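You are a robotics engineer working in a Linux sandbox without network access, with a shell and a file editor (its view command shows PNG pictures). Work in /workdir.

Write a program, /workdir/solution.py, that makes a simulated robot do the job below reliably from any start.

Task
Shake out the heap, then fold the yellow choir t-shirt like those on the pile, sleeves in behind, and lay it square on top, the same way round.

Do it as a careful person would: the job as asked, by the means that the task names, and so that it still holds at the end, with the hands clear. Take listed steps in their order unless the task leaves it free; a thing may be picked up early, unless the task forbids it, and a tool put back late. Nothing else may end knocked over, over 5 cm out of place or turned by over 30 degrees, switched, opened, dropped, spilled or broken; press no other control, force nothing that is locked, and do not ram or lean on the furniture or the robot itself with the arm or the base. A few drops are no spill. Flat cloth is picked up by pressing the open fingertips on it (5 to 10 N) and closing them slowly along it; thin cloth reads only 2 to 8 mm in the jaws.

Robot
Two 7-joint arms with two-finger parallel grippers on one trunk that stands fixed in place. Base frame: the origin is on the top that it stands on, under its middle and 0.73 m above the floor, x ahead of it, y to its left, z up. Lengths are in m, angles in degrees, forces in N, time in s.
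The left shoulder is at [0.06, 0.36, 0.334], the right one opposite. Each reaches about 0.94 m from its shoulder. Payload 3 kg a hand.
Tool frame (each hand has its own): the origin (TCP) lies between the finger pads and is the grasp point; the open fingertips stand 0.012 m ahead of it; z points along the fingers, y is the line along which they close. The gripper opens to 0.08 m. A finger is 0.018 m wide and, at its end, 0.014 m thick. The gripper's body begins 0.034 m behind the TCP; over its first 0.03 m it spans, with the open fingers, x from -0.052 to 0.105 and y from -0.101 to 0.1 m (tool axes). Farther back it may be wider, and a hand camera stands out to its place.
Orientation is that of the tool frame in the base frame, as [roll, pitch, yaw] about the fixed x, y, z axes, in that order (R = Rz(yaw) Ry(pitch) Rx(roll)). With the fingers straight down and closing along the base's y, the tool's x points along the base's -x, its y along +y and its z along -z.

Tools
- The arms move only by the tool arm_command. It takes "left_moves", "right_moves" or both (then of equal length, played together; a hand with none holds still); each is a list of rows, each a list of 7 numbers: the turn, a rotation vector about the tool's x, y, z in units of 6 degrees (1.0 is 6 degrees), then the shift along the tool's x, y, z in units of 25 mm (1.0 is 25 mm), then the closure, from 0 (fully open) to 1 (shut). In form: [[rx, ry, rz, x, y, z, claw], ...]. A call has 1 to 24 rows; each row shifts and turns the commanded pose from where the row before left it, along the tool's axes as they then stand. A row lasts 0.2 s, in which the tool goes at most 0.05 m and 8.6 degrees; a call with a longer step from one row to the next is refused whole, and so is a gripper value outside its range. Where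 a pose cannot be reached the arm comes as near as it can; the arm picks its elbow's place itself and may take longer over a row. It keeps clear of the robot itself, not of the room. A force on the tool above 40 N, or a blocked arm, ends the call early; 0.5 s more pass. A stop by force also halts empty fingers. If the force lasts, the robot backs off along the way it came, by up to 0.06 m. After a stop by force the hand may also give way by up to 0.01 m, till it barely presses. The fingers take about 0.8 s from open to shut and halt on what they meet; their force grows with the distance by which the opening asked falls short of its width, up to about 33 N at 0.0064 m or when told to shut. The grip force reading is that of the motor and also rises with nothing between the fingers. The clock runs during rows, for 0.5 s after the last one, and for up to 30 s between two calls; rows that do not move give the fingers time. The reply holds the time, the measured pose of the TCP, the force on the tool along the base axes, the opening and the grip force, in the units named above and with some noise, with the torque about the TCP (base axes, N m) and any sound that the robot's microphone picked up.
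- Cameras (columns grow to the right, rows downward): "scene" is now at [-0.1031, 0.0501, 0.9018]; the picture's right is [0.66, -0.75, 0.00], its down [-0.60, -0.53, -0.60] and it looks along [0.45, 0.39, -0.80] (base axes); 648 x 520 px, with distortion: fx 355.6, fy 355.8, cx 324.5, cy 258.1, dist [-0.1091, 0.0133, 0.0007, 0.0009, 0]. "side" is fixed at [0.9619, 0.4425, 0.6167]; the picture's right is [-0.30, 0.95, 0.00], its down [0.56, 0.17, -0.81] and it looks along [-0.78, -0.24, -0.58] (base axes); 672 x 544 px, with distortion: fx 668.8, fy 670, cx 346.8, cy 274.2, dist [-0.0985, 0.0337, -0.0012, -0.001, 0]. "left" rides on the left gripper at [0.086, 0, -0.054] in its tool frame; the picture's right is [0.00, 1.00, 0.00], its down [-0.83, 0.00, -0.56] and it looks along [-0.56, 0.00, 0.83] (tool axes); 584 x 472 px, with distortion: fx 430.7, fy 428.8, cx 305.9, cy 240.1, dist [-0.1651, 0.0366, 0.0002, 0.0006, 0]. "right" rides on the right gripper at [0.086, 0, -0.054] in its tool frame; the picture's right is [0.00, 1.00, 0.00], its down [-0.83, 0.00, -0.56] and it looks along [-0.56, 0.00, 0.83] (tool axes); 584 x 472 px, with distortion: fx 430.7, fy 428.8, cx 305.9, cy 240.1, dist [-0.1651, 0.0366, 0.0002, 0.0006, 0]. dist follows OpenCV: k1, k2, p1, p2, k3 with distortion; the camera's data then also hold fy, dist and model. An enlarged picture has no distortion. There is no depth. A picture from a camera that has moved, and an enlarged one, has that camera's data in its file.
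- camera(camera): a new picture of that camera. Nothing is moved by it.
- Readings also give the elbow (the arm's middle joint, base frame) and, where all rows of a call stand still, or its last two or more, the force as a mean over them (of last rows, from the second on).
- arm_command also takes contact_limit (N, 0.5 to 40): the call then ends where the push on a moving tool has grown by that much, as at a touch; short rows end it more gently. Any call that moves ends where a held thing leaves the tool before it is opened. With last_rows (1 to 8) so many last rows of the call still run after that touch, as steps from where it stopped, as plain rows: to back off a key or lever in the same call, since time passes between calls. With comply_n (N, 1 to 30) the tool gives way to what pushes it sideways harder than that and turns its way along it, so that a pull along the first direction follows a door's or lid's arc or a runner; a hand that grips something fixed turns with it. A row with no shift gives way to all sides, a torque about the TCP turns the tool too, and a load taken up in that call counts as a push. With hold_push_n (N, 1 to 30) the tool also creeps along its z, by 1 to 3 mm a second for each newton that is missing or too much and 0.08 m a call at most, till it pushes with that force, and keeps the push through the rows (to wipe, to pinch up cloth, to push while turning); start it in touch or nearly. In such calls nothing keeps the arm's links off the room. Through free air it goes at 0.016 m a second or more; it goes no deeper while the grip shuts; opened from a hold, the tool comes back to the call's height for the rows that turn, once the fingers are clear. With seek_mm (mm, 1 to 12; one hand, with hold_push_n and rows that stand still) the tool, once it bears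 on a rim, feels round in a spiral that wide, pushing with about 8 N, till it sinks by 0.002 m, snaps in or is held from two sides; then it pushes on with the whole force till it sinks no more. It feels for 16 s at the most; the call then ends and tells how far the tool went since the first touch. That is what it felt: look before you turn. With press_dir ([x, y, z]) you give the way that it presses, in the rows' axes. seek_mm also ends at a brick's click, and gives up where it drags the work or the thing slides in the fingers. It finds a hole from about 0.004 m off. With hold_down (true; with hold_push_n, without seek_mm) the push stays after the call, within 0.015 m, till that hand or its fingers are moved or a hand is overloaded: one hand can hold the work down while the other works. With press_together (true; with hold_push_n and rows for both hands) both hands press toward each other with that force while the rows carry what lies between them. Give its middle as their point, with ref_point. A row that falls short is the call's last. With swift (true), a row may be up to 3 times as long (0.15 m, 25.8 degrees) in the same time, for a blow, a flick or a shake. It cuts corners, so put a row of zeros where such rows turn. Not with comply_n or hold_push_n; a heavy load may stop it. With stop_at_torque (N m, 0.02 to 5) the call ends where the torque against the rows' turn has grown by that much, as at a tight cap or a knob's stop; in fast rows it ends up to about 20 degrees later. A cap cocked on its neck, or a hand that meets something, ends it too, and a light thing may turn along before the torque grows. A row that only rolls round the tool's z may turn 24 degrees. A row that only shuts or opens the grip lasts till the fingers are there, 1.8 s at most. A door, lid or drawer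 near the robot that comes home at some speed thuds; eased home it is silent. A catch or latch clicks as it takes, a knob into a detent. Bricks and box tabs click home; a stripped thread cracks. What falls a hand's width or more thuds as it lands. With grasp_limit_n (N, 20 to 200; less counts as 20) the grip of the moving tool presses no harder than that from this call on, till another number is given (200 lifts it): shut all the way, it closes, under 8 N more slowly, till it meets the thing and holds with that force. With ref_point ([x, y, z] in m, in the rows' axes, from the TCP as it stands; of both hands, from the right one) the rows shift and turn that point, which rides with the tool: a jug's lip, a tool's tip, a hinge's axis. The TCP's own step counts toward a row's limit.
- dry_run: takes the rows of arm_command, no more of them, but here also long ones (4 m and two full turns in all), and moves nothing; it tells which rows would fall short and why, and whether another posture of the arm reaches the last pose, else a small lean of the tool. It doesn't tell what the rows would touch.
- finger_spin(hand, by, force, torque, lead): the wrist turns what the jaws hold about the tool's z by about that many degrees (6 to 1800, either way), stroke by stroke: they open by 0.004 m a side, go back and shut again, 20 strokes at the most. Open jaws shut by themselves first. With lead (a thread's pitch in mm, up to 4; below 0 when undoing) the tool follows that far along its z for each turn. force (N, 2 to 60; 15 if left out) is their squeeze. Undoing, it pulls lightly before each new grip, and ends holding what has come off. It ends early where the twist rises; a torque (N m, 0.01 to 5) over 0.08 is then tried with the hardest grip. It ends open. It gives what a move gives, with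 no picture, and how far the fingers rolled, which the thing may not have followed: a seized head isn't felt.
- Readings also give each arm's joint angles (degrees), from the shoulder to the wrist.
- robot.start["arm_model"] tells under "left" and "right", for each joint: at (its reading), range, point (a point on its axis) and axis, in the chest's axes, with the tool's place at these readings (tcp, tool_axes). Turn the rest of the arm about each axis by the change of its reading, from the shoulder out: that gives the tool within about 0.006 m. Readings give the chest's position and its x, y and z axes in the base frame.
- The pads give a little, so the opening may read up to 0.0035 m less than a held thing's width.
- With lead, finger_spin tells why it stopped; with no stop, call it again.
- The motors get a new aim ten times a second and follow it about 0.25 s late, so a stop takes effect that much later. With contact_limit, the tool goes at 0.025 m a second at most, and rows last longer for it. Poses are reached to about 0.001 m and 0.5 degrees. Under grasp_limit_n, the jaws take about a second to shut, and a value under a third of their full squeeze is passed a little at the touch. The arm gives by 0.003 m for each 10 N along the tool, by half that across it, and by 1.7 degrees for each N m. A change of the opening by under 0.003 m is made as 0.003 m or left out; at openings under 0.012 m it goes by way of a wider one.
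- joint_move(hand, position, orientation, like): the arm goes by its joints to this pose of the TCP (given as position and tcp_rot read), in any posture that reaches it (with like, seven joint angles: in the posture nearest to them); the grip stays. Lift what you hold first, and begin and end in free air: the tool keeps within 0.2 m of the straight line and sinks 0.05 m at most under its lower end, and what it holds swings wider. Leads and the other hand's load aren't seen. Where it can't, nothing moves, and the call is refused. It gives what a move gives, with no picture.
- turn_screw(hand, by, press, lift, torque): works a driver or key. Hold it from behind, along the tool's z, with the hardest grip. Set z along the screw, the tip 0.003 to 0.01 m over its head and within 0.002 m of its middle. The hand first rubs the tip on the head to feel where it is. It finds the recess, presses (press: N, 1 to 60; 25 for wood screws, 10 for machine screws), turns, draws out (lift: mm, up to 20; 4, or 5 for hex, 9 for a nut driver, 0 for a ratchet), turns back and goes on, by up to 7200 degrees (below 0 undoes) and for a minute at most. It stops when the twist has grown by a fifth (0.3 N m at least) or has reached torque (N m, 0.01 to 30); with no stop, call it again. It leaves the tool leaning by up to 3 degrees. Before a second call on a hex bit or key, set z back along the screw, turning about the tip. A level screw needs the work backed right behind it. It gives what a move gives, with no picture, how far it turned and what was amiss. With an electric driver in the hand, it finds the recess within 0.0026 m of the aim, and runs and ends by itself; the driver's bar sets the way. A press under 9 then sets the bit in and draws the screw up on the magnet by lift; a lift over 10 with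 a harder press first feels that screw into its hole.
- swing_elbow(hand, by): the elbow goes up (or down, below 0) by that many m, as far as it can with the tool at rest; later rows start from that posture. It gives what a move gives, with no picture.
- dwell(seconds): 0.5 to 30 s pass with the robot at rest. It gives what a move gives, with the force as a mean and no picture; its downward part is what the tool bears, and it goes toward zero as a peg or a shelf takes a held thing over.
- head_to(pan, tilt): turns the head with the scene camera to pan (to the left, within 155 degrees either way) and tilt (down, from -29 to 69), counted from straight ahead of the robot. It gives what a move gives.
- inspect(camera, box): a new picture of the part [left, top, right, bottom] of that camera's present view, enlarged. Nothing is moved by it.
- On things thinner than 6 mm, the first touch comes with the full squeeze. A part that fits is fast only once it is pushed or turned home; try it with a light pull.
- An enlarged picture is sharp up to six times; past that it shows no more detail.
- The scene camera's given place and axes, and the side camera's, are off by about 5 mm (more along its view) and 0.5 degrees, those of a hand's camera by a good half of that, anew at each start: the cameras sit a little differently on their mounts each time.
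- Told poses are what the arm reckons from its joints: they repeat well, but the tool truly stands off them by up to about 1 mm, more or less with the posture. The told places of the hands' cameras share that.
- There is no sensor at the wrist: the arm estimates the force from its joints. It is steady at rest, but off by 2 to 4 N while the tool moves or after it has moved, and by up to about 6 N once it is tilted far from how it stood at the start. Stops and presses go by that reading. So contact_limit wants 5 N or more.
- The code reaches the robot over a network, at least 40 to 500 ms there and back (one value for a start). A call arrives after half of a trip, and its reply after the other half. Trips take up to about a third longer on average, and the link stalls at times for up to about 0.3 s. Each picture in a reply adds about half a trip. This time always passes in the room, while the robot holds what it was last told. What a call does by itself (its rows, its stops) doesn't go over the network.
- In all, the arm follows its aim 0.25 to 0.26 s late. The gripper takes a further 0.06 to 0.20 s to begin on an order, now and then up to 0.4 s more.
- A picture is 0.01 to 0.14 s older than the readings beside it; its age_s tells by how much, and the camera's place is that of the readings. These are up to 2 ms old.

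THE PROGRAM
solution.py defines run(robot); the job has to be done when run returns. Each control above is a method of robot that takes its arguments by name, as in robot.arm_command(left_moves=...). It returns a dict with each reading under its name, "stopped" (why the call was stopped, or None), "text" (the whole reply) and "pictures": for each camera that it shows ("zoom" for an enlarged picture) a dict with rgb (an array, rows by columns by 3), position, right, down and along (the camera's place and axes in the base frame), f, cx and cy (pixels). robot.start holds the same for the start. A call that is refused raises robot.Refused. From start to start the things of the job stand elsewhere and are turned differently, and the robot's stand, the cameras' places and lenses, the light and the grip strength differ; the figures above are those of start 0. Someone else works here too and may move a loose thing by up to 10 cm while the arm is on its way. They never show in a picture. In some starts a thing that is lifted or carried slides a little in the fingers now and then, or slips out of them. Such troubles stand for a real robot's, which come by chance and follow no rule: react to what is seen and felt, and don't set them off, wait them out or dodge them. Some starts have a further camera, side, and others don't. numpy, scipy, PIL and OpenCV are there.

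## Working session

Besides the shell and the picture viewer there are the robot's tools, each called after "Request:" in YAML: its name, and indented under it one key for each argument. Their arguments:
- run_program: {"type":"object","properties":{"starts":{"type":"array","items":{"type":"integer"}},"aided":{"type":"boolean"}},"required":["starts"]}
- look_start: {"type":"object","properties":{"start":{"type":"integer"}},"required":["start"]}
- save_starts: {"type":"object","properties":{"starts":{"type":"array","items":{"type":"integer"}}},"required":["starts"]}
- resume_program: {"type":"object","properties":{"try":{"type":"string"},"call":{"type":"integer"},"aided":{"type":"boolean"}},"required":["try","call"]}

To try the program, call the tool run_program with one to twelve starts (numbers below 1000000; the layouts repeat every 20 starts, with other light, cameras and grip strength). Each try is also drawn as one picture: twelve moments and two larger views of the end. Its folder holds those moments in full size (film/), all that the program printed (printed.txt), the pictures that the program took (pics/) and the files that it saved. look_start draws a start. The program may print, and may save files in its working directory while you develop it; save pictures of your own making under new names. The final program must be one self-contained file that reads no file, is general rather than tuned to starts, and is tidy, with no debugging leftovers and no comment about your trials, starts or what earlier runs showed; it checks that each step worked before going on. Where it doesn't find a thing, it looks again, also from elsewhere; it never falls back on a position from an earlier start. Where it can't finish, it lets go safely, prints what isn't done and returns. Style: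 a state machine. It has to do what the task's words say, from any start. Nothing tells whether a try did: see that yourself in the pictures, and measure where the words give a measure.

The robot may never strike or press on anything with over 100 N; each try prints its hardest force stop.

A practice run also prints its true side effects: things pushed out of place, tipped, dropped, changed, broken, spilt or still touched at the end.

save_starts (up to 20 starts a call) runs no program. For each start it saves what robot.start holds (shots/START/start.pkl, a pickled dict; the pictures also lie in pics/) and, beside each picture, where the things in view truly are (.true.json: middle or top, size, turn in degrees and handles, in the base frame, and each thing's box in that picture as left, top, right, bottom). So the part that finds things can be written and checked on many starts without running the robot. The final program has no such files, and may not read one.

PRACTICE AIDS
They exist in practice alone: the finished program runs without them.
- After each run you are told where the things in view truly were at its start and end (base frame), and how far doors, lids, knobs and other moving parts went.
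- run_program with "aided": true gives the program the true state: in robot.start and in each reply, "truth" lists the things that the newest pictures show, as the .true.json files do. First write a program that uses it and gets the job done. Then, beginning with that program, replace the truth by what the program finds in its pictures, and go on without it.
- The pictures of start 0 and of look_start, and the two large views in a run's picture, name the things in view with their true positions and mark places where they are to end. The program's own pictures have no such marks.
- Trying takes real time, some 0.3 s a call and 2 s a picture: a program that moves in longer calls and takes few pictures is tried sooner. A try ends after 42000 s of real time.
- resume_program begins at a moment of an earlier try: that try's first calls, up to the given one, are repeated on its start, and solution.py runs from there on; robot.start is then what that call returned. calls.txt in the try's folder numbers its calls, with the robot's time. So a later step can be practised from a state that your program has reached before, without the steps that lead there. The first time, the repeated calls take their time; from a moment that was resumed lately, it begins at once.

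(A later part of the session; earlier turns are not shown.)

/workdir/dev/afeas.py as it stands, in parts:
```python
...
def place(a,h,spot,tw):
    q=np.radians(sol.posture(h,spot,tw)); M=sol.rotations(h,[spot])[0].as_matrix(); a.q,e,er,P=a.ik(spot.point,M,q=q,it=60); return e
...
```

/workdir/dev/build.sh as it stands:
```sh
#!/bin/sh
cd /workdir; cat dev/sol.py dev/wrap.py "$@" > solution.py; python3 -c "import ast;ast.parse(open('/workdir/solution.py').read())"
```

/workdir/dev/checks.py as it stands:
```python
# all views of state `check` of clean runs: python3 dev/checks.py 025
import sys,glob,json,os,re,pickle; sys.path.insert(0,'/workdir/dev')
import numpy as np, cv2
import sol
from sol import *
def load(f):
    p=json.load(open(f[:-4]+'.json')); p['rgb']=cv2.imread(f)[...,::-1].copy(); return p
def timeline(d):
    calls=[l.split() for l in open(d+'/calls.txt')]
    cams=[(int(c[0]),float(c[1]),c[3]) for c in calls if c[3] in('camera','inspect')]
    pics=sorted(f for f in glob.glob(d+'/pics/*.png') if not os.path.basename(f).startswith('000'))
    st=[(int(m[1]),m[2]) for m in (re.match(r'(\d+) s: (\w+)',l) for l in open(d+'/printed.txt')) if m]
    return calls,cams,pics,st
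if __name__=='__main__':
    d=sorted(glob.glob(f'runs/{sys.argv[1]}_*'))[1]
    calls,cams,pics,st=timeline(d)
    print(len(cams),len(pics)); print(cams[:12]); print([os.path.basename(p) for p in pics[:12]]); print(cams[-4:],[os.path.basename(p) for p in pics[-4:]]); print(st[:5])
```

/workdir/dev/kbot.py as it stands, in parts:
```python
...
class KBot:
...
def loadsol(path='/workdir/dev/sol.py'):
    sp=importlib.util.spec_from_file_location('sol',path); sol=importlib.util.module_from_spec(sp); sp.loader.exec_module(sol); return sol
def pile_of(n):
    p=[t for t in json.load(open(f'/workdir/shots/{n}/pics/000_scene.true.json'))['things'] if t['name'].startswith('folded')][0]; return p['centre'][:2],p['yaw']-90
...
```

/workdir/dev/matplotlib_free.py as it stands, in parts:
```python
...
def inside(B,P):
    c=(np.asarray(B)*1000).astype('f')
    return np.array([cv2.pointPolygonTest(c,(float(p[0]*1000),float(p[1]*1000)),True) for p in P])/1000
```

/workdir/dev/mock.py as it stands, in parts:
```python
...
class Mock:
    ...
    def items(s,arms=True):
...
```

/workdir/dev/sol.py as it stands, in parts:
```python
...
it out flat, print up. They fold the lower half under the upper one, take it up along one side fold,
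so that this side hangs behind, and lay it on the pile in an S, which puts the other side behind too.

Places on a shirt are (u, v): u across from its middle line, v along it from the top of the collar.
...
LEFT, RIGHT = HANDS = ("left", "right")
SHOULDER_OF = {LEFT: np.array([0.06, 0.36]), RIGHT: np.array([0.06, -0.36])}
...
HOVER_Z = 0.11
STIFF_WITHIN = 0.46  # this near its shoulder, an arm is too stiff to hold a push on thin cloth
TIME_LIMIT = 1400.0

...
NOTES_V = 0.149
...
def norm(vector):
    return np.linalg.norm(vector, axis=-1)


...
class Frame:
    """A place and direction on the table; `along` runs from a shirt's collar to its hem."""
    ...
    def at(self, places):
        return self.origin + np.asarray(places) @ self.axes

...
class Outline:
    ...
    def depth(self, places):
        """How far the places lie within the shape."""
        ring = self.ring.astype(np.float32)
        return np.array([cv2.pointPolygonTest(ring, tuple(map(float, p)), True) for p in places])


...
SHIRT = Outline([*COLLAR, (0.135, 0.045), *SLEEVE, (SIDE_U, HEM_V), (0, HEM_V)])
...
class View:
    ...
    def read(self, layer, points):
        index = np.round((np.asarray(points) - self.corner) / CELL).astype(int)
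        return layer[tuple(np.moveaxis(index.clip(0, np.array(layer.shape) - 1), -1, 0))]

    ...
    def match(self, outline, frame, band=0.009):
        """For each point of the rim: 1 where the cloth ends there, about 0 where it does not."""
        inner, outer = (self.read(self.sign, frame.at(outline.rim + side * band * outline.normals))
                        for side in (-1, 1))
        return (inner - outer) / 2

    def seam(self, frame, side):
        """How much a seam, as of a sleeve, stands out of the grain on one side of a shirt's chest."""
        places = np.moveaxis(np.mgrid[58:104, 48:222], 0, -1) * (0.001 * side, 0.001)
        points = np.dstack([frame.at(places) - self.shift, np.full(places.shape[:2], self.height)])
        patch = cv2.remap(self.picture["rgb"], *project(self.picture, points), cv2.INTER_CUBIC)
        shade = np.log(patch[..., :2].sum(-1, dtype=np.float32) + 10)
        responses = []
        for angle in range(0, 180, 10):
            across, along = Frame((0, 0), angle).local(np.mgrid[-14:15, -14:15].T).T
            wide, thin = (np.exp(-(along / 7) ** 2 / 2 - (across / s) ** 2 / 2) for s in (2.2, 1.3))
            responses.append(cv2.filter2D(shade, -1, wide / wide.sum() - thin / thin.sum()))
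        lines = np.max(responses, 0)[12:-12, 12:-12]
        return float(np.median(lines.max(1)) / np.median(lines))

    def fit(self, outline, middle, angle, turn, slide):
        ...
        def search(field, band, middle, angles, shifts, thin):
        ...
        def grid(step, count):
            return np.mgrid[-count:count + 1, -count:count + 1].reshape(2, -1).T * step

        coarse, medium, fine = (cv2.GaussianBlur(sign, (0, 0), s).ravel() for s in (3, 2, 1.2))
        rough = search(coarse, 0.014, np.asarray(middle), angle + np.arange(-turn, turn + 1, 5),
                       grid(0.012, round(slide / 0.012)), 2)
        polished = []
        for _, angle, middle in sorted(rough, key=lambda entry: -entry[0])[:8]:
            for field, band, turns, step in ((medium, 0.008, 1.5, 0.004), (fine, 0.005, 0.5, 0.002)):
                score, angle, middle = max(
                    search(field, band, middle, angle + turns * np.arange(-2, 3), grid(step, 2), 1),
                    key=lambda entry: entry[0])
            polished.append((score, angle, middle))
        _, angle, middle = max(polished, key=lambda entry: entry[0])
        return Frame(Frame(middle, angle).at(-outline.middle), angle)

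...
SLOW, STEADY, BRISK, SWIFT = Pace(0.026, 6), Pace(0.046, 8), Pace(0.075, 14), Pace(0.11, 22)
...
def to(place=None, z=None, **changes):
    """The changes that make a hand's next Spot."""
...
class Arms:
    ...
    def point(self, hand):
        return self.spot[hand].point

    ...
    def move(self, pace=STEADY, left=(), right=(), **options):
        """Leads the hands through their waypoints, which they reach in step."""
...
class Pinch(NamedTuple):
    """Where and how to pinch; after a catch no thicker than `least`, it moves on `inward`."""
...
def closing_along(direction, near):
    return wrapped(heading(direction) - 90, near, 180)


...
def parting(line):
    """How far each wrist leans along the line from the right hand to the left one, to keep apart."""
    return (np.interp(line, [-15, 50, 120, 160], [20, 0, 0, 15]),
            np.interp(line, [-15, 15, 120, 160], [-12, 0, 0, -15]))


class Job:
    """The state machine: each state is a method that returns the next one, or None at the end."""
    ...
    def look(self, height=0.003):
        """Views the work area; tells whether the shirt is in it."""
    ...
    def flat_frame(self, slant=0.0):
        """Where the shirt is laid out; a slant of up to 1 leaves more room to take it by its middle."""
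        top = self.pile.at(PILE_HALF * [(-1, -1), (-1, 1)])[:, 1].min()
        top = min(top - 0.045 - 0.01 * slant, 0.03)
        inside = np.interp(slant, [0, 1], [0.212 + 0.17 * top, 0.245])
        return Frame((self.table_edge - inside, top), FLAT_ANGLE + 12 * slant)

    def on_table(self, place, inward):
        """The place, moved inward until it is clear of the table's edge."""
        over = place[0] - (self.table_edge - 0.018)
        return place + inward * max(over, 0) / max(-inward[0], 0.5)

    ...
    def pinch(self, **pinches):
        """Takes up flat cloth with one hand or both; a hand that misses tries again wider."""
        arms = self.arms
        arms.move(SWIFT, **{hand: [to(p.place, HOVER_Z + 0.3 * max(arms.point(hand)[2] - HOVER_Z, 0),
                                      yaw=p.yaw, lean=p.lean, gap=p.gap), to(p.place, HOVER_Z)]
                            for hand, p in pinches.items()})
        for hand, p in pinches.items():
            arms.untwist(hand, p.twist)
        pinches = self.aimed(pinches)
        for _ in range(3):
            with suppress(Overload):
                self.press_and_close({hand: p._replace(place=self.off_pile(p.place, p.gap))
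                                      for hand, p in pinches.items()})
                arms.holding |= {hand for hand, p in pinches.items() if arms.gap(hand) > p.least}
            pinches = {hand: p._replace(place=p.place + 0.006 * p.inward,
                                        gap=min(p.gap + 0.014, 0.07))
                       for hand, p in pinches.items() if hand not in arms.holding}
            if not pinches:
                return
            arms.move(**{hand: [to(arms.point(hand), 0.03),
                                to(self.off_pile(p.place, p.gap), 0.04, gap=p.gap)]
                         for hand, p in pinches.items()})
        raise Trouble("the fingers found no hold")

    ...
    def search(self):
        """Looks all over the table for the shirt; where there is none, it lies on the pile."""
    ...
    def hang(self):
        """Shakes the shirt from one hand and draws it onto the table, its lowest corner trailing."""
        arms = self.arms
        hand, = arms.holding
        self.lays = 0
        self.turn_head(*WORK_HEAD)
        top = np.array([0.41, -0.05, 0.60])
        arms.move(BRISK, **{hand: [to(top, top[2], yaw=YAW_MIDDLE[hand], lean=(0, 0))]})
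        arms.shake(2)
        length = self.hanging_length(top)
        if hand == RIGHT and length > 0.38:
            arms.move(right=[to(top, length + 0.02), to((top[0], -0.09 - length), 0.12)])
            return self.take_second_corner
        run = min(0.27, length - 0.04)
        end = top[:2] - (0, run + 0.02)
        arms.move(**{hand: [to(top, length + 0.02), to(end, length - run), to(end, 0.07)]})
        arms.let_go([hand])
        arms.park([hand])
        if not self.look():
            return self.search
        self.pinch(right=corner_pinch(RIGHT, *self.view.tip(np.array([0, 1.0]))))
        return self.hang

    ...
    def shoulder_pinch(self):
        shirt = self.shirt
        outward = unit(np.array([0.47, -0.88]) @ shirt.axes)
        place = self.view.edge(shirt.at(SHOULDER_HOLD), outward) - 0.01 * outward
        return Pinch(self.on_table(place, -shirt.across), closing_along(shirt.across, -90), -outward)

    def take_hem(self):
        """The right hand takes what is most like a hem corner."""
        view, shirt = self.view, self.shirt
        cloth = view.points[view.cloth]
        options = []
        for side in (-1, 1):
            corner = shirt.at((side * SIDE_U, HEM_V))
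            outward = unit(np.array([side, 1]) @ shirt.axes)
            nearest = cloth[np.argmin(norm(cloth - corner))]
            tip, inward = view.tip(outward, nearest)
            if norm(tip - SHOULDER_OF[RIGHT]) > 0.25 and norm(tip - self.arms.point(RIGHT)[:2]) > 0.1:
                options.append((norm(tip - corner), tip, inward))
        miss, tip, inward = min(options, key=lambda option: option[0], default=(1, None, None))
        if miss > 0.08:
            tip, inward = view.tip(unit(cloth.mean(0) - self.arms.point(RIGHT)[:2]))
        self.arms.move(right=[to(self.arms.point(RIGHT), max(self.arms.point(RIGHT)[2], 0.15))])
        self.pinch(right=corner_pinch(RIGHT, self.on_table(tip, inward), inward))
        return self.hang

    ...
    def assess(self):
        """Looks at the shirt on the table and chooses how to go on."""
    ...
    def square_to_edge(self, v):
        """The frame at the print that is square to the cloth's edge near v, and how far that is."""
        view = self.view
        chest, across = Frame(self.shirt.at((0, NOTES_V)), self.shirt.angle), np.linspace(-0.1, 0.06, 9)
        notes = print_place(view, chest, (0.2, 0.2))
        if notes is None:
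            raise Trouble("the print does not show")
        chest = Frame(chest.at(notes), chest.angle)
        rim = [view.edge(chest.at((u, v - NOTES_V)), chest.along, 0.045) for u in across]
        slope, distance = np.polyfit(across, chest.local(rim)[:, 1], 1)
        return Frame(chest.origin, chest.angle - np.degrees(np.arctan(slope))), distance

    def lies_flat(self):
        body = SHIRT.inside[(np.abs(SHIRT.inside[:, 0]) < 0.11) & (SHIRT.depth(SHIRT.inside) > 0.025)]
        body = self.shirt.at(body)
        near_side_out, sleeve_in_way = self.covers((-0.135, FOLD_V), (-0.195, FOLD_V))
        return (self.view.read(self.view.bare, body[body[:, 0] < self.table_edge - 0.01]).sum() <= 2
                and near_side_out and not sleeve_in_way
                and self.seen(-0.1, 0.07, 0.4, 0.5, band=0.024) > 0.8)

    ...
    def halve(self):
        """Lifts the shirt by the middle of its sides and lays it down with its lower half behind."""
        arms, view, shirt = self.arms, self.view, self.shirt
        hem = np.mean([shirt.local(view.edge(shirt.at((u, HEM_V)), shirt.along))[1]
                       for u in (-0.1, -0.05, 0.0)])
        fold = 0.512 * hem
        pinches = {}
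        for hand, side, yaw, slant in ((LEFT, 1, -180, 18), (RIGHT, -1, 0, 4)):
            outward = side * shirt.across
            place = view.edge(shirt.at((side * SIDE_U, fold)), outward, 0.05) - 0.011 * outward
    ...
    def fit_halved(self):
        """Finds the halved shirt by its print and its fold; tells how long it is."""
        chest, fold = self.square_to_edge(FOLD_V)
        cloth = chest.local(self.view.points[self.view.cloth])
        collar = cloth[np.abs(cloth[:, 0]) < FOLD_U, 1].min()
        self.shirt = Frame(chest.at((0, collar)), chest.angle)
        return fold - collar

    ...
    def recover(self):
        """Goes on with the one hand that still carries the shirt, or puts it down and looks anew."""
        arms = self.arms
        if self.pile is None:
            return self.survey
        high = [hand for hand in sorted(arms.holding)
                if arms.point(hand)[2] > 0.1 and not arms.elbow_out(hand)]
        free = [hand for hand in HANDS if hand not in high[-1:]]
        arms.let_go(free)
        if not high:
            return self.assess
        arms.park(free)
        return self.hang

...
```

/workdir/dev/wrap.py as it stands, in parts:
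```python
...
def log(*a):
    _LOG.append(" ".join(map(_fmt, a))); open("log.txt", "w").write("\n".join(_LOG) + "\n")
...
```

View /workdir/dev/v.png

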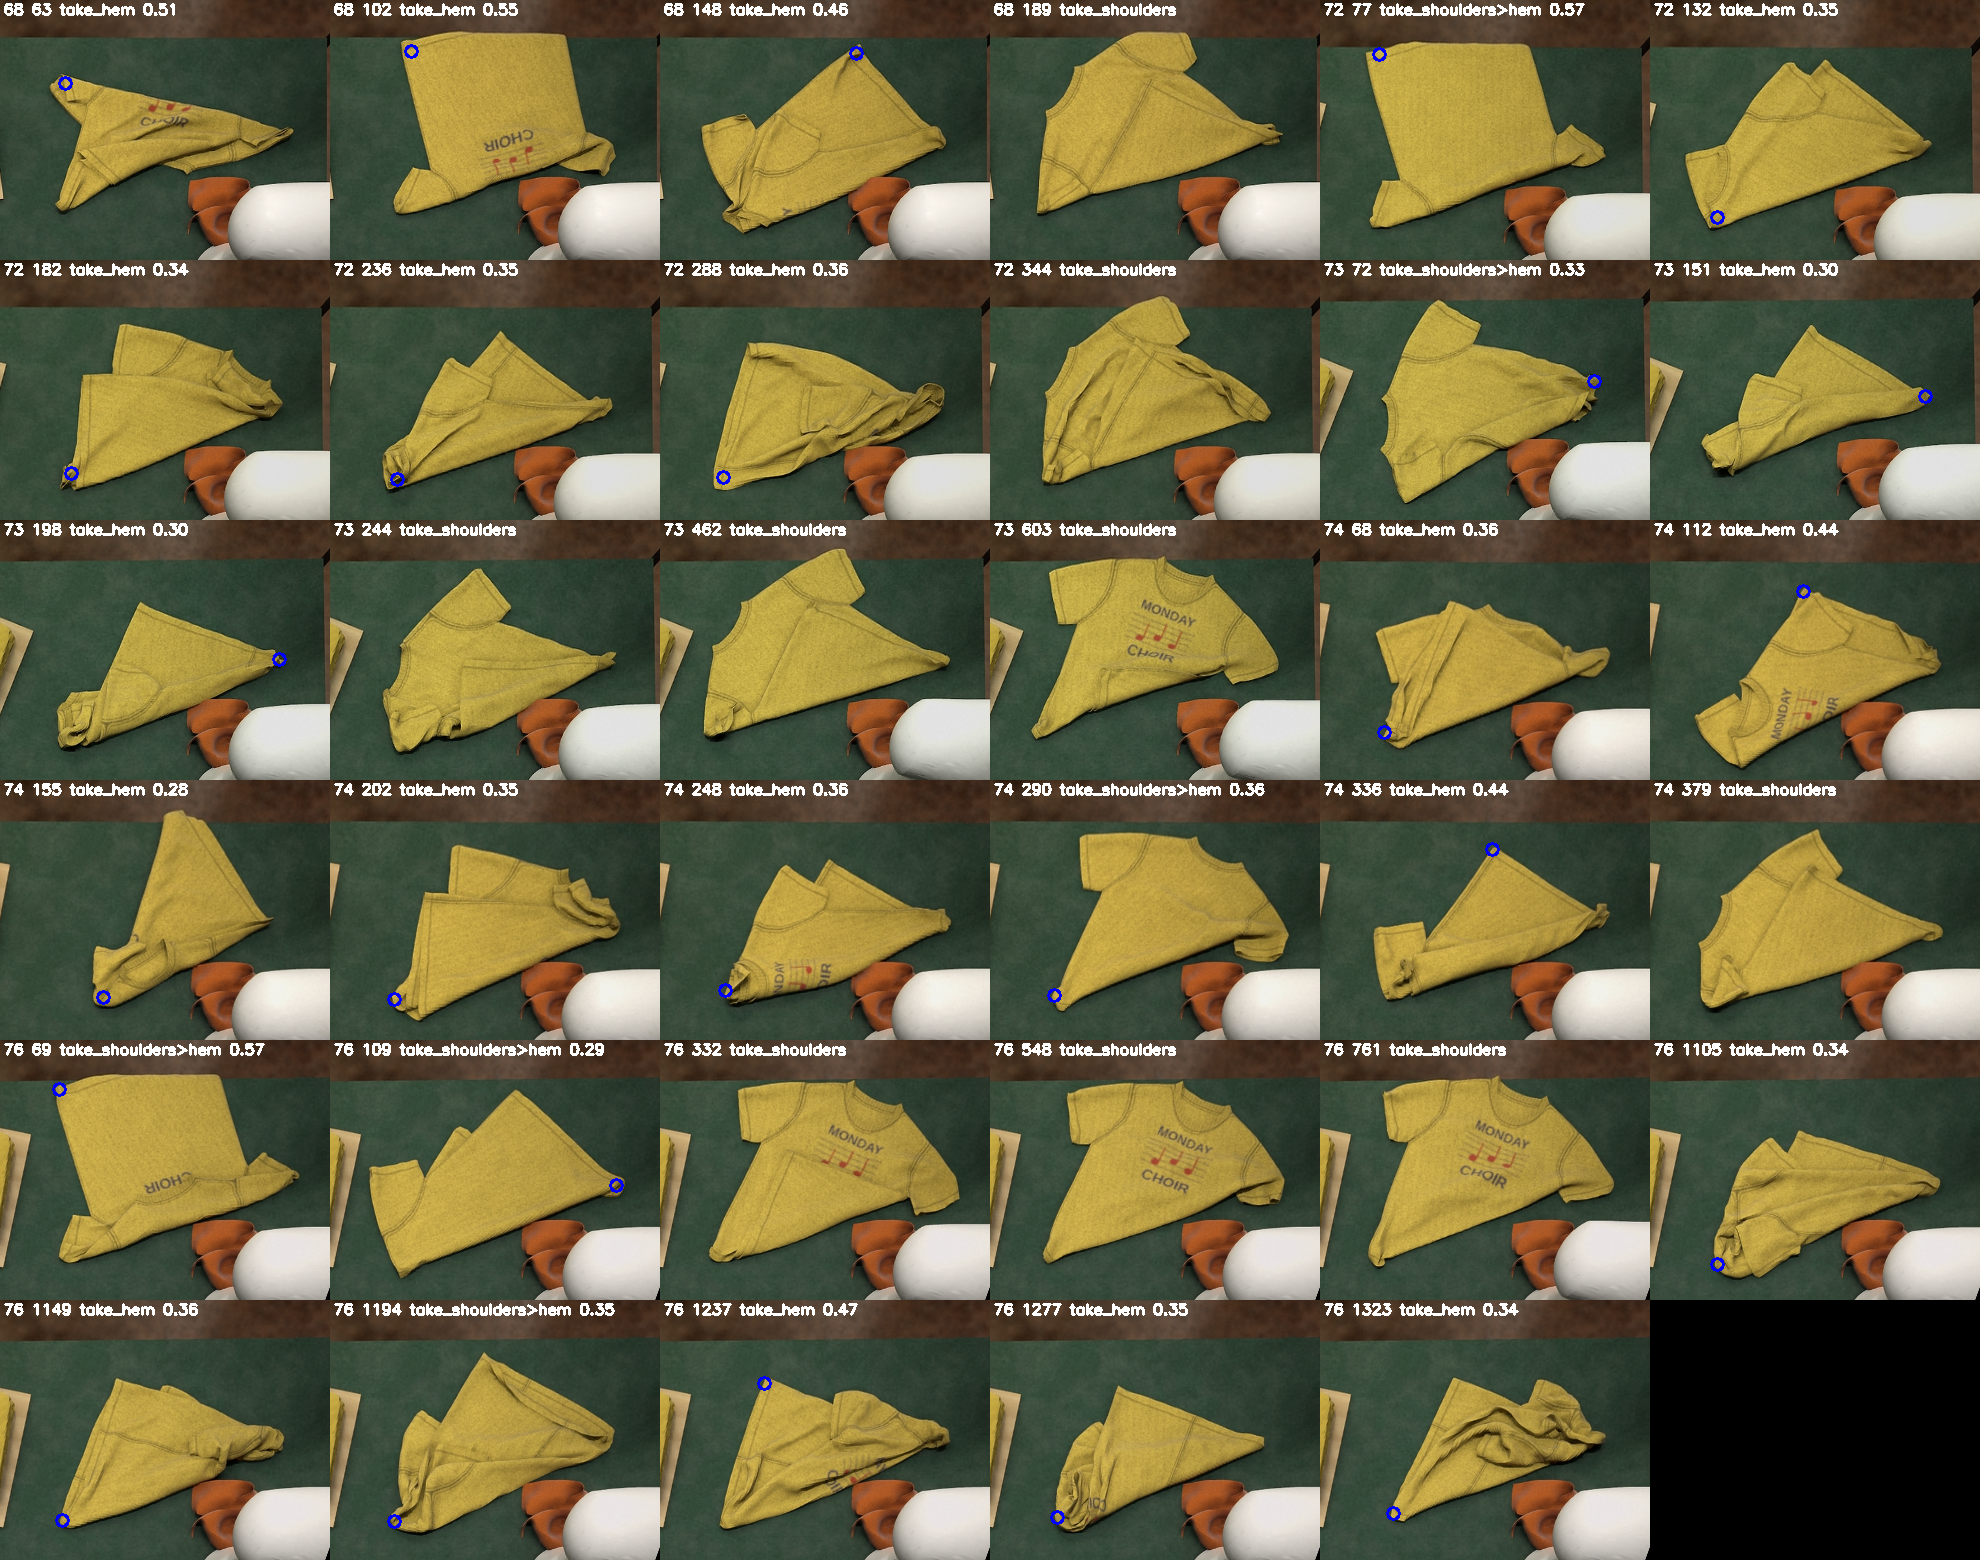

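```bash
cd /workdir && cat > dev/hemstat.py <<'E'
from checks2 import *
from collections import Counter,defaultdict
rows=[]
def outcome(names,i):
    # i: index of take_hem / take_heap; result of the next spread
    for j in range(i+1,len(names)-3):
        if names[j]=='recover': return None
        if names[j]=='choose_holds':
            if names[j+1]=='lay_by_side': return 'side'
            if names[j+2]=='take_shoulders' and names[j+3]=='lay_by_shoulders': return 'sh'
            return 'bad'
for d in sorted(glob.glob('runs/01[7-9]_*')+glob.glob('runs/020_*')+glob.glob('runs/022_*')+glob.glob('runs/025_*')):
    if os.path.exists(d+'/log.txt'):
        names=[];pl={}
        for l in open(d+'/log.txt'):
            if l.startswith('=='): names.append(l.split()[1])
            m=re.match(r'\s+pinch right \[([-\d.]+), ([-\d.]+)\]',l)
            if m: pl.setdefault(len(names)-1,(float(m[1]),float(m[2])))
    elif '025' in d:
        calls,cams,pics,st=timeline(d); names=[s for t,s in st]; pl={}
        for i,(ts,s) in enumerate(st):
            if s=='take_hem':
                f=[f for c,f in zip(cams,pics) if c[1]>ts and f.endswith('right.png')][0]; p=json.load(open(f[:-4]+'.json')); R=[np.array(p[a]) for a in('right','down','along')]
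                pl[i]=tuple((np.array(p['position'])-0.086*(-0.83*R[1]-0.56*R[2])+0.054*(-0.56*R[1]+0.83*R[2]))[:2])
    else: continue
    for i,s in enumerate(names):
        if s in('take_heap','take_off'): rows.append((s,outcome(names,i),d))
        if s=='take_hem' and i in pl:
            x,y=pl[i]; after='spread' if 'choose_holds' in names[i-3:i] and 'lay_by_side' not in names[i-3:i] else 'lay'
            kind='left' if y>-0.18 and x<0.31 else 'right' if y<-0.38 and x<0.43 else 'far'
            rows.append((after+' '+(kind if after=='spread' else ''),outcome(names,i),d))
C=defaultdict(Counter)
for k,o,d in rows: C[k][o]+=1
for k in sorted(C): print(k,dict(C[k]))
E
python3 dev/hemstat.py
```

```text
lay  {None: 24, 'bad': 18, 'side': 9, 'sh': 8}
spread far {'side': 3, 'bad': 17, 'sh': 15, None: 1}
spread left {'sh': 5, None: 2, 'bad': 18, 'side': 8}
spread right {'bad': 6, None: 3, 'sh': 5, 'side': 1}
take_heap {None: 27, 'side': 2, 'sh': 20, 'bad': 23}
take_off {'sh': 7, 'bad': 2}
```

```bash
cd /workdir && python3 - <<'E'
s=open('dev/sol.py').read()
R=[
("TIME_LIMIT = 1400.0","TIME_LIMIT = 1800.0"),
('''so that this side hangs behind, and lay it on the pile in an S, which puts the other side behind too.
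''','''so that this side hangs behind, and lay it on the pile in an S, which puts the other one behind too.
'''),
('''"""How much a seam, as of a sleeve, stands out of the grain on one side of a shirt's chest."""''',
 '''"""How much a seam, as of a sleeve, stands out of the grain on one side of the chest."""'''),
('''            for field, band, turns, step in ((medium, 0.008, 1.5, 0.004), (fine, 0.005, 0.5, 0.002)):
                score, angle, middle = max(
                    search(field, band, middle, angle + turns * np.arange(-2, 3), grid(step, 2), 1),
''','''            for field, band, twist, step in ((medium, 0.008, 1.5, 0.004),
                                             (fine, 0.005, 0.5, 0.002)):
                score, angle, middle = max(
                    search(field, band, middle, angle + twist * np.arange(-2, 3), grid(step, 2), 1),
'''),
('''"""How far each wrist leans along the line from the right hand to the left one, to keep apart."""''',
 '''"""How far each wrist leans along the line from the right hand to the left, to keep apart."""'''),
('''"""Where the shirt is laid out; a slant of up to 1 leaves more room to take it by its middle."""''',
 '''"""Where the shirt is laid out; a slant of up to 1 leaves more room to halve it."""'''),
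('''        arms.move(SWIFT, **{hand: [to(p.place, HOVER_Z + 0.3 * max(arms.point(hand)[2] - HOVER_Z, 0),
                                      yaw=p.yaw, lean=p.lean, gap=p.gap), to(p.place, HOVER_Z)]
                            for hand, p in pinches.items()})
''','''        above = {hand: HOVER_Z + 0.3 * max(arms.point(hand)[2] - HOVER_Z, 0) for hand in pinches}
        arms.move(SWIFT, **{hand: [to(p.place, above[hand], yaw=p.yaw, lean=p.lean, gap=p.gap),
                                   to(p.place, HOVER_Z)] for hand, p in pinches.items()})
'''),
('''"""Shakes the shirt from one hand and draws it onto the table, its lowest corner trailing."""''',
 '''"""Shakes the shirt from one hand and draws it onto the table, its lowest corner last."""'''),
('''        return Pinch(self.on_table(place, -shirt.across), closing_along(shirt.across, -90), -outward)
''','''        return Pinch(self.on_table(place, -shirt.across), closing_along(shirt.across, -90),
                     -outward)
'''),
('''        """The right hand takes what is most like a hem corner."""''','''        """The right hand takes what is most like a hem corner, rather not close to its shoulder."""'''),
('''            if norm(tip - SHOULDER_OF[RIGHT]) > 0.25 and norm(tip - self.arms.point(RIGHT)[:2]) > 0.1:
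                options.append((norm(tip - corner), tip, inward))
''','''            reach = norm(tip - SHOULDER_OF[RIGHT])
            if reach > 0.25 and norm(tip - self.arms.point(RIGHT)[:2]) > 0.1:
                options.append((norm(tip - corner) + 0.02 * (reach < 0.32), tip, inward))
'''),
('''        chest, across = Frame(self.shirt.at((0, NOTES_V)), self.shirt.angle), np.linspace(-0.1, 0.06, 9)
''','''        chest = Frame(self.shirt.at((0, NOTES_V)), self.shirt.angle)
'''),
('''        chest = Frame(chest.at(notes), chest.angle)
        rim =''','''        chest, across = Frame(chest.at(notes), chest.angle), np.linspace(-0.1, 0.06, 9)
        rim ='''),
('''        body = SHIRT.inside[(np.abs(SHIRT.inside[:, 0]) < 0.11) & (SHIRT.depth(SHIRT.inside) > 0.025)]
        body = self.shirt.at(body)
''','''        inside = SHIRT.inside
        body = self.shirt.at(inside[(np.abs(inside[:, 0]) < 0.11) & (SHIRT.depth(inside) > 0.025)])
'''),
('''"""Lifts the shirt by the middle of its sides and lays it down with its lower half behind."""''',
 '''"""Lifts the shirt by the middle of its sides and lays it down, its lower half behind."""'''),
('''"""Goes on with the one hand that still carries the shirt, or puts it down and looks anew."""''',
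 '''"""Goes on with a hand that still carries the shirt, or puts it down and looks anew."""'''),
]
for a,b in R:
    assert s.count(a)==1,a
    s=s.replace(a,b)
open('dev/sol.py','w').write(s)
import ast,re
t=ast.parse(s)
names=[n.name for n in ast.walk(t) if isinstance(n,(ast.FunctionDef,ast.ClassDef))]+[x.id for n in t.body if isinstance(n,ast.Assign) for x in ast.walk(n.targets[0]) if isinstance(x,ast.Name)]
print('unused:',[n for n in set(names) if len(re.findall(r'\b'+n+r'\b',s))<2])
E
awk 'length>100 {print FNR": "length}' dev/sol.py; diff dev/sol_025.py dev/sol.py | grep -c '^>'; sh dev/build.sh && timeout 560 python3 dev/mrun.py "[(0,0),(13,0)]" "dict(limit=260)" 2>&1 | cut -c1-400 | tail -14
```

```text
unused: []
30
--- 0,0 t=275 real=118 L191 W198 e61,-360,23,-351 c-425 h27
survey take_heap hang hang take_second_corner spread choose_holds assess take_shoulders lay_by_shoulders assess take_side lay_by_side assess halve take_fold recover assess take_hem hang take_second_corner spread choose_holds assess take_shoulders lay_by_shoulders assess take_side take_hem hang
Trouble: the fingers found no hold
Not done: the shirt does not lie folded on the pile.

--- 13,0 t=263 real=118 L338 W329 e63,-469,172,-330 c-273 h1
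survey take_heap hang hang take_second_corner spread choose_holds assess take_hem hang hang take_second_corner spread choose_holds assess take_hem hang take_second_corner spread choose_holds lay_by_side assess take_shoulders lay_by_shoulders assess take_hem hang take_second_corner spread choose_holds assess
   !! t=180.0 room/own right  [0.017 0.151 0.15 ] [ 0.29 -0.46  0.42] [  12.  -49.  -25.  141.  -11.  105. -108.]
Not done: the shirt does not lie folded on the pile.
```

```bash
cd /workdir && cat > /tmp/same.py <<'E'
# the refactored vision must decide exactly as before on the recorded pictures of batch 025
import sys; sys.path.insert(0,'/workdir/dev')
from checks2 import *
from kbot import loadsol, pile_of, KBot
old,new=loadsol('/workdir/dev/sol_025.py'),loadsol('/workdir/dev/sol.py')
from collections import Counter
C=Counter()
for n in (68,69,71,73,75,78):
    d=f'runs/025_start{n}'; calls,cams,pics,st=timeline(d); seq=list(zip(cams,pics))
    for i,(ts,s) in enumerate(st):
        if s not in('assess','take_fold') or st[i-1][1] in('choose_holds','recover'): continue
        pic=load([f for c,f in seq if c[1]>ts+0.6 and f.endswith('zoom.png')][0]); res=[]
        for m in (old,new):
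            b=KBot(n%20); b.head_to=lambda **k:None; b.inspect=lambda **k:{'pictures':{'zoom':pic}}
            j=m.Job(b); j.pile=m.Frame(*pile_of(n%20)); j.arms.park=lambda *a:None
            if s=='assess':
                r=j.assess().__name__; got=[]; j.pinch=lambda **p:got.append(p); j.arms.move=lambda *a,**k:None
                j.arms.spot['right']=j.arms.spot['right']._replace(point=np.array([0.42,-0.55,0.25])); j.take_hem()
                res.append((r,tuple(got[0]['right'].place.round(3))))
            else:
                j.look(0.007); j.shirt=m.Frame((j.table_edge-0.05-0.225,min(-0.095,j.flat_frame().origin[1]-0.135)),0); res.append((round(j.fit_halved(),4),0))
        C[s,res[0][0]==res[1][0],res[0][1]==res[1][1]]+=1
        if res[0]!=res[1]: print(n,ts,res[0][0],np.array(res[0][1]),np.array(res[1][1]))
print(C)
E
timeout 500 python3 /tmp/same.py
```

```text
73 669 take_side [ 0.306 -0.421] [ 0.515 -0.371]
Counter({('assess', True, True): 24, ('take_fold', np.True_, True): 10, ('assess', True, False): 1})
```

```bash
cd /workdir && cp dev/sol.py dev/sol_026.py && cp dev/sol.py solution.py && python3 -c "import solution" && grep -c "DevJob\|pickle\|open(" solution.py
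```

```text
0
```

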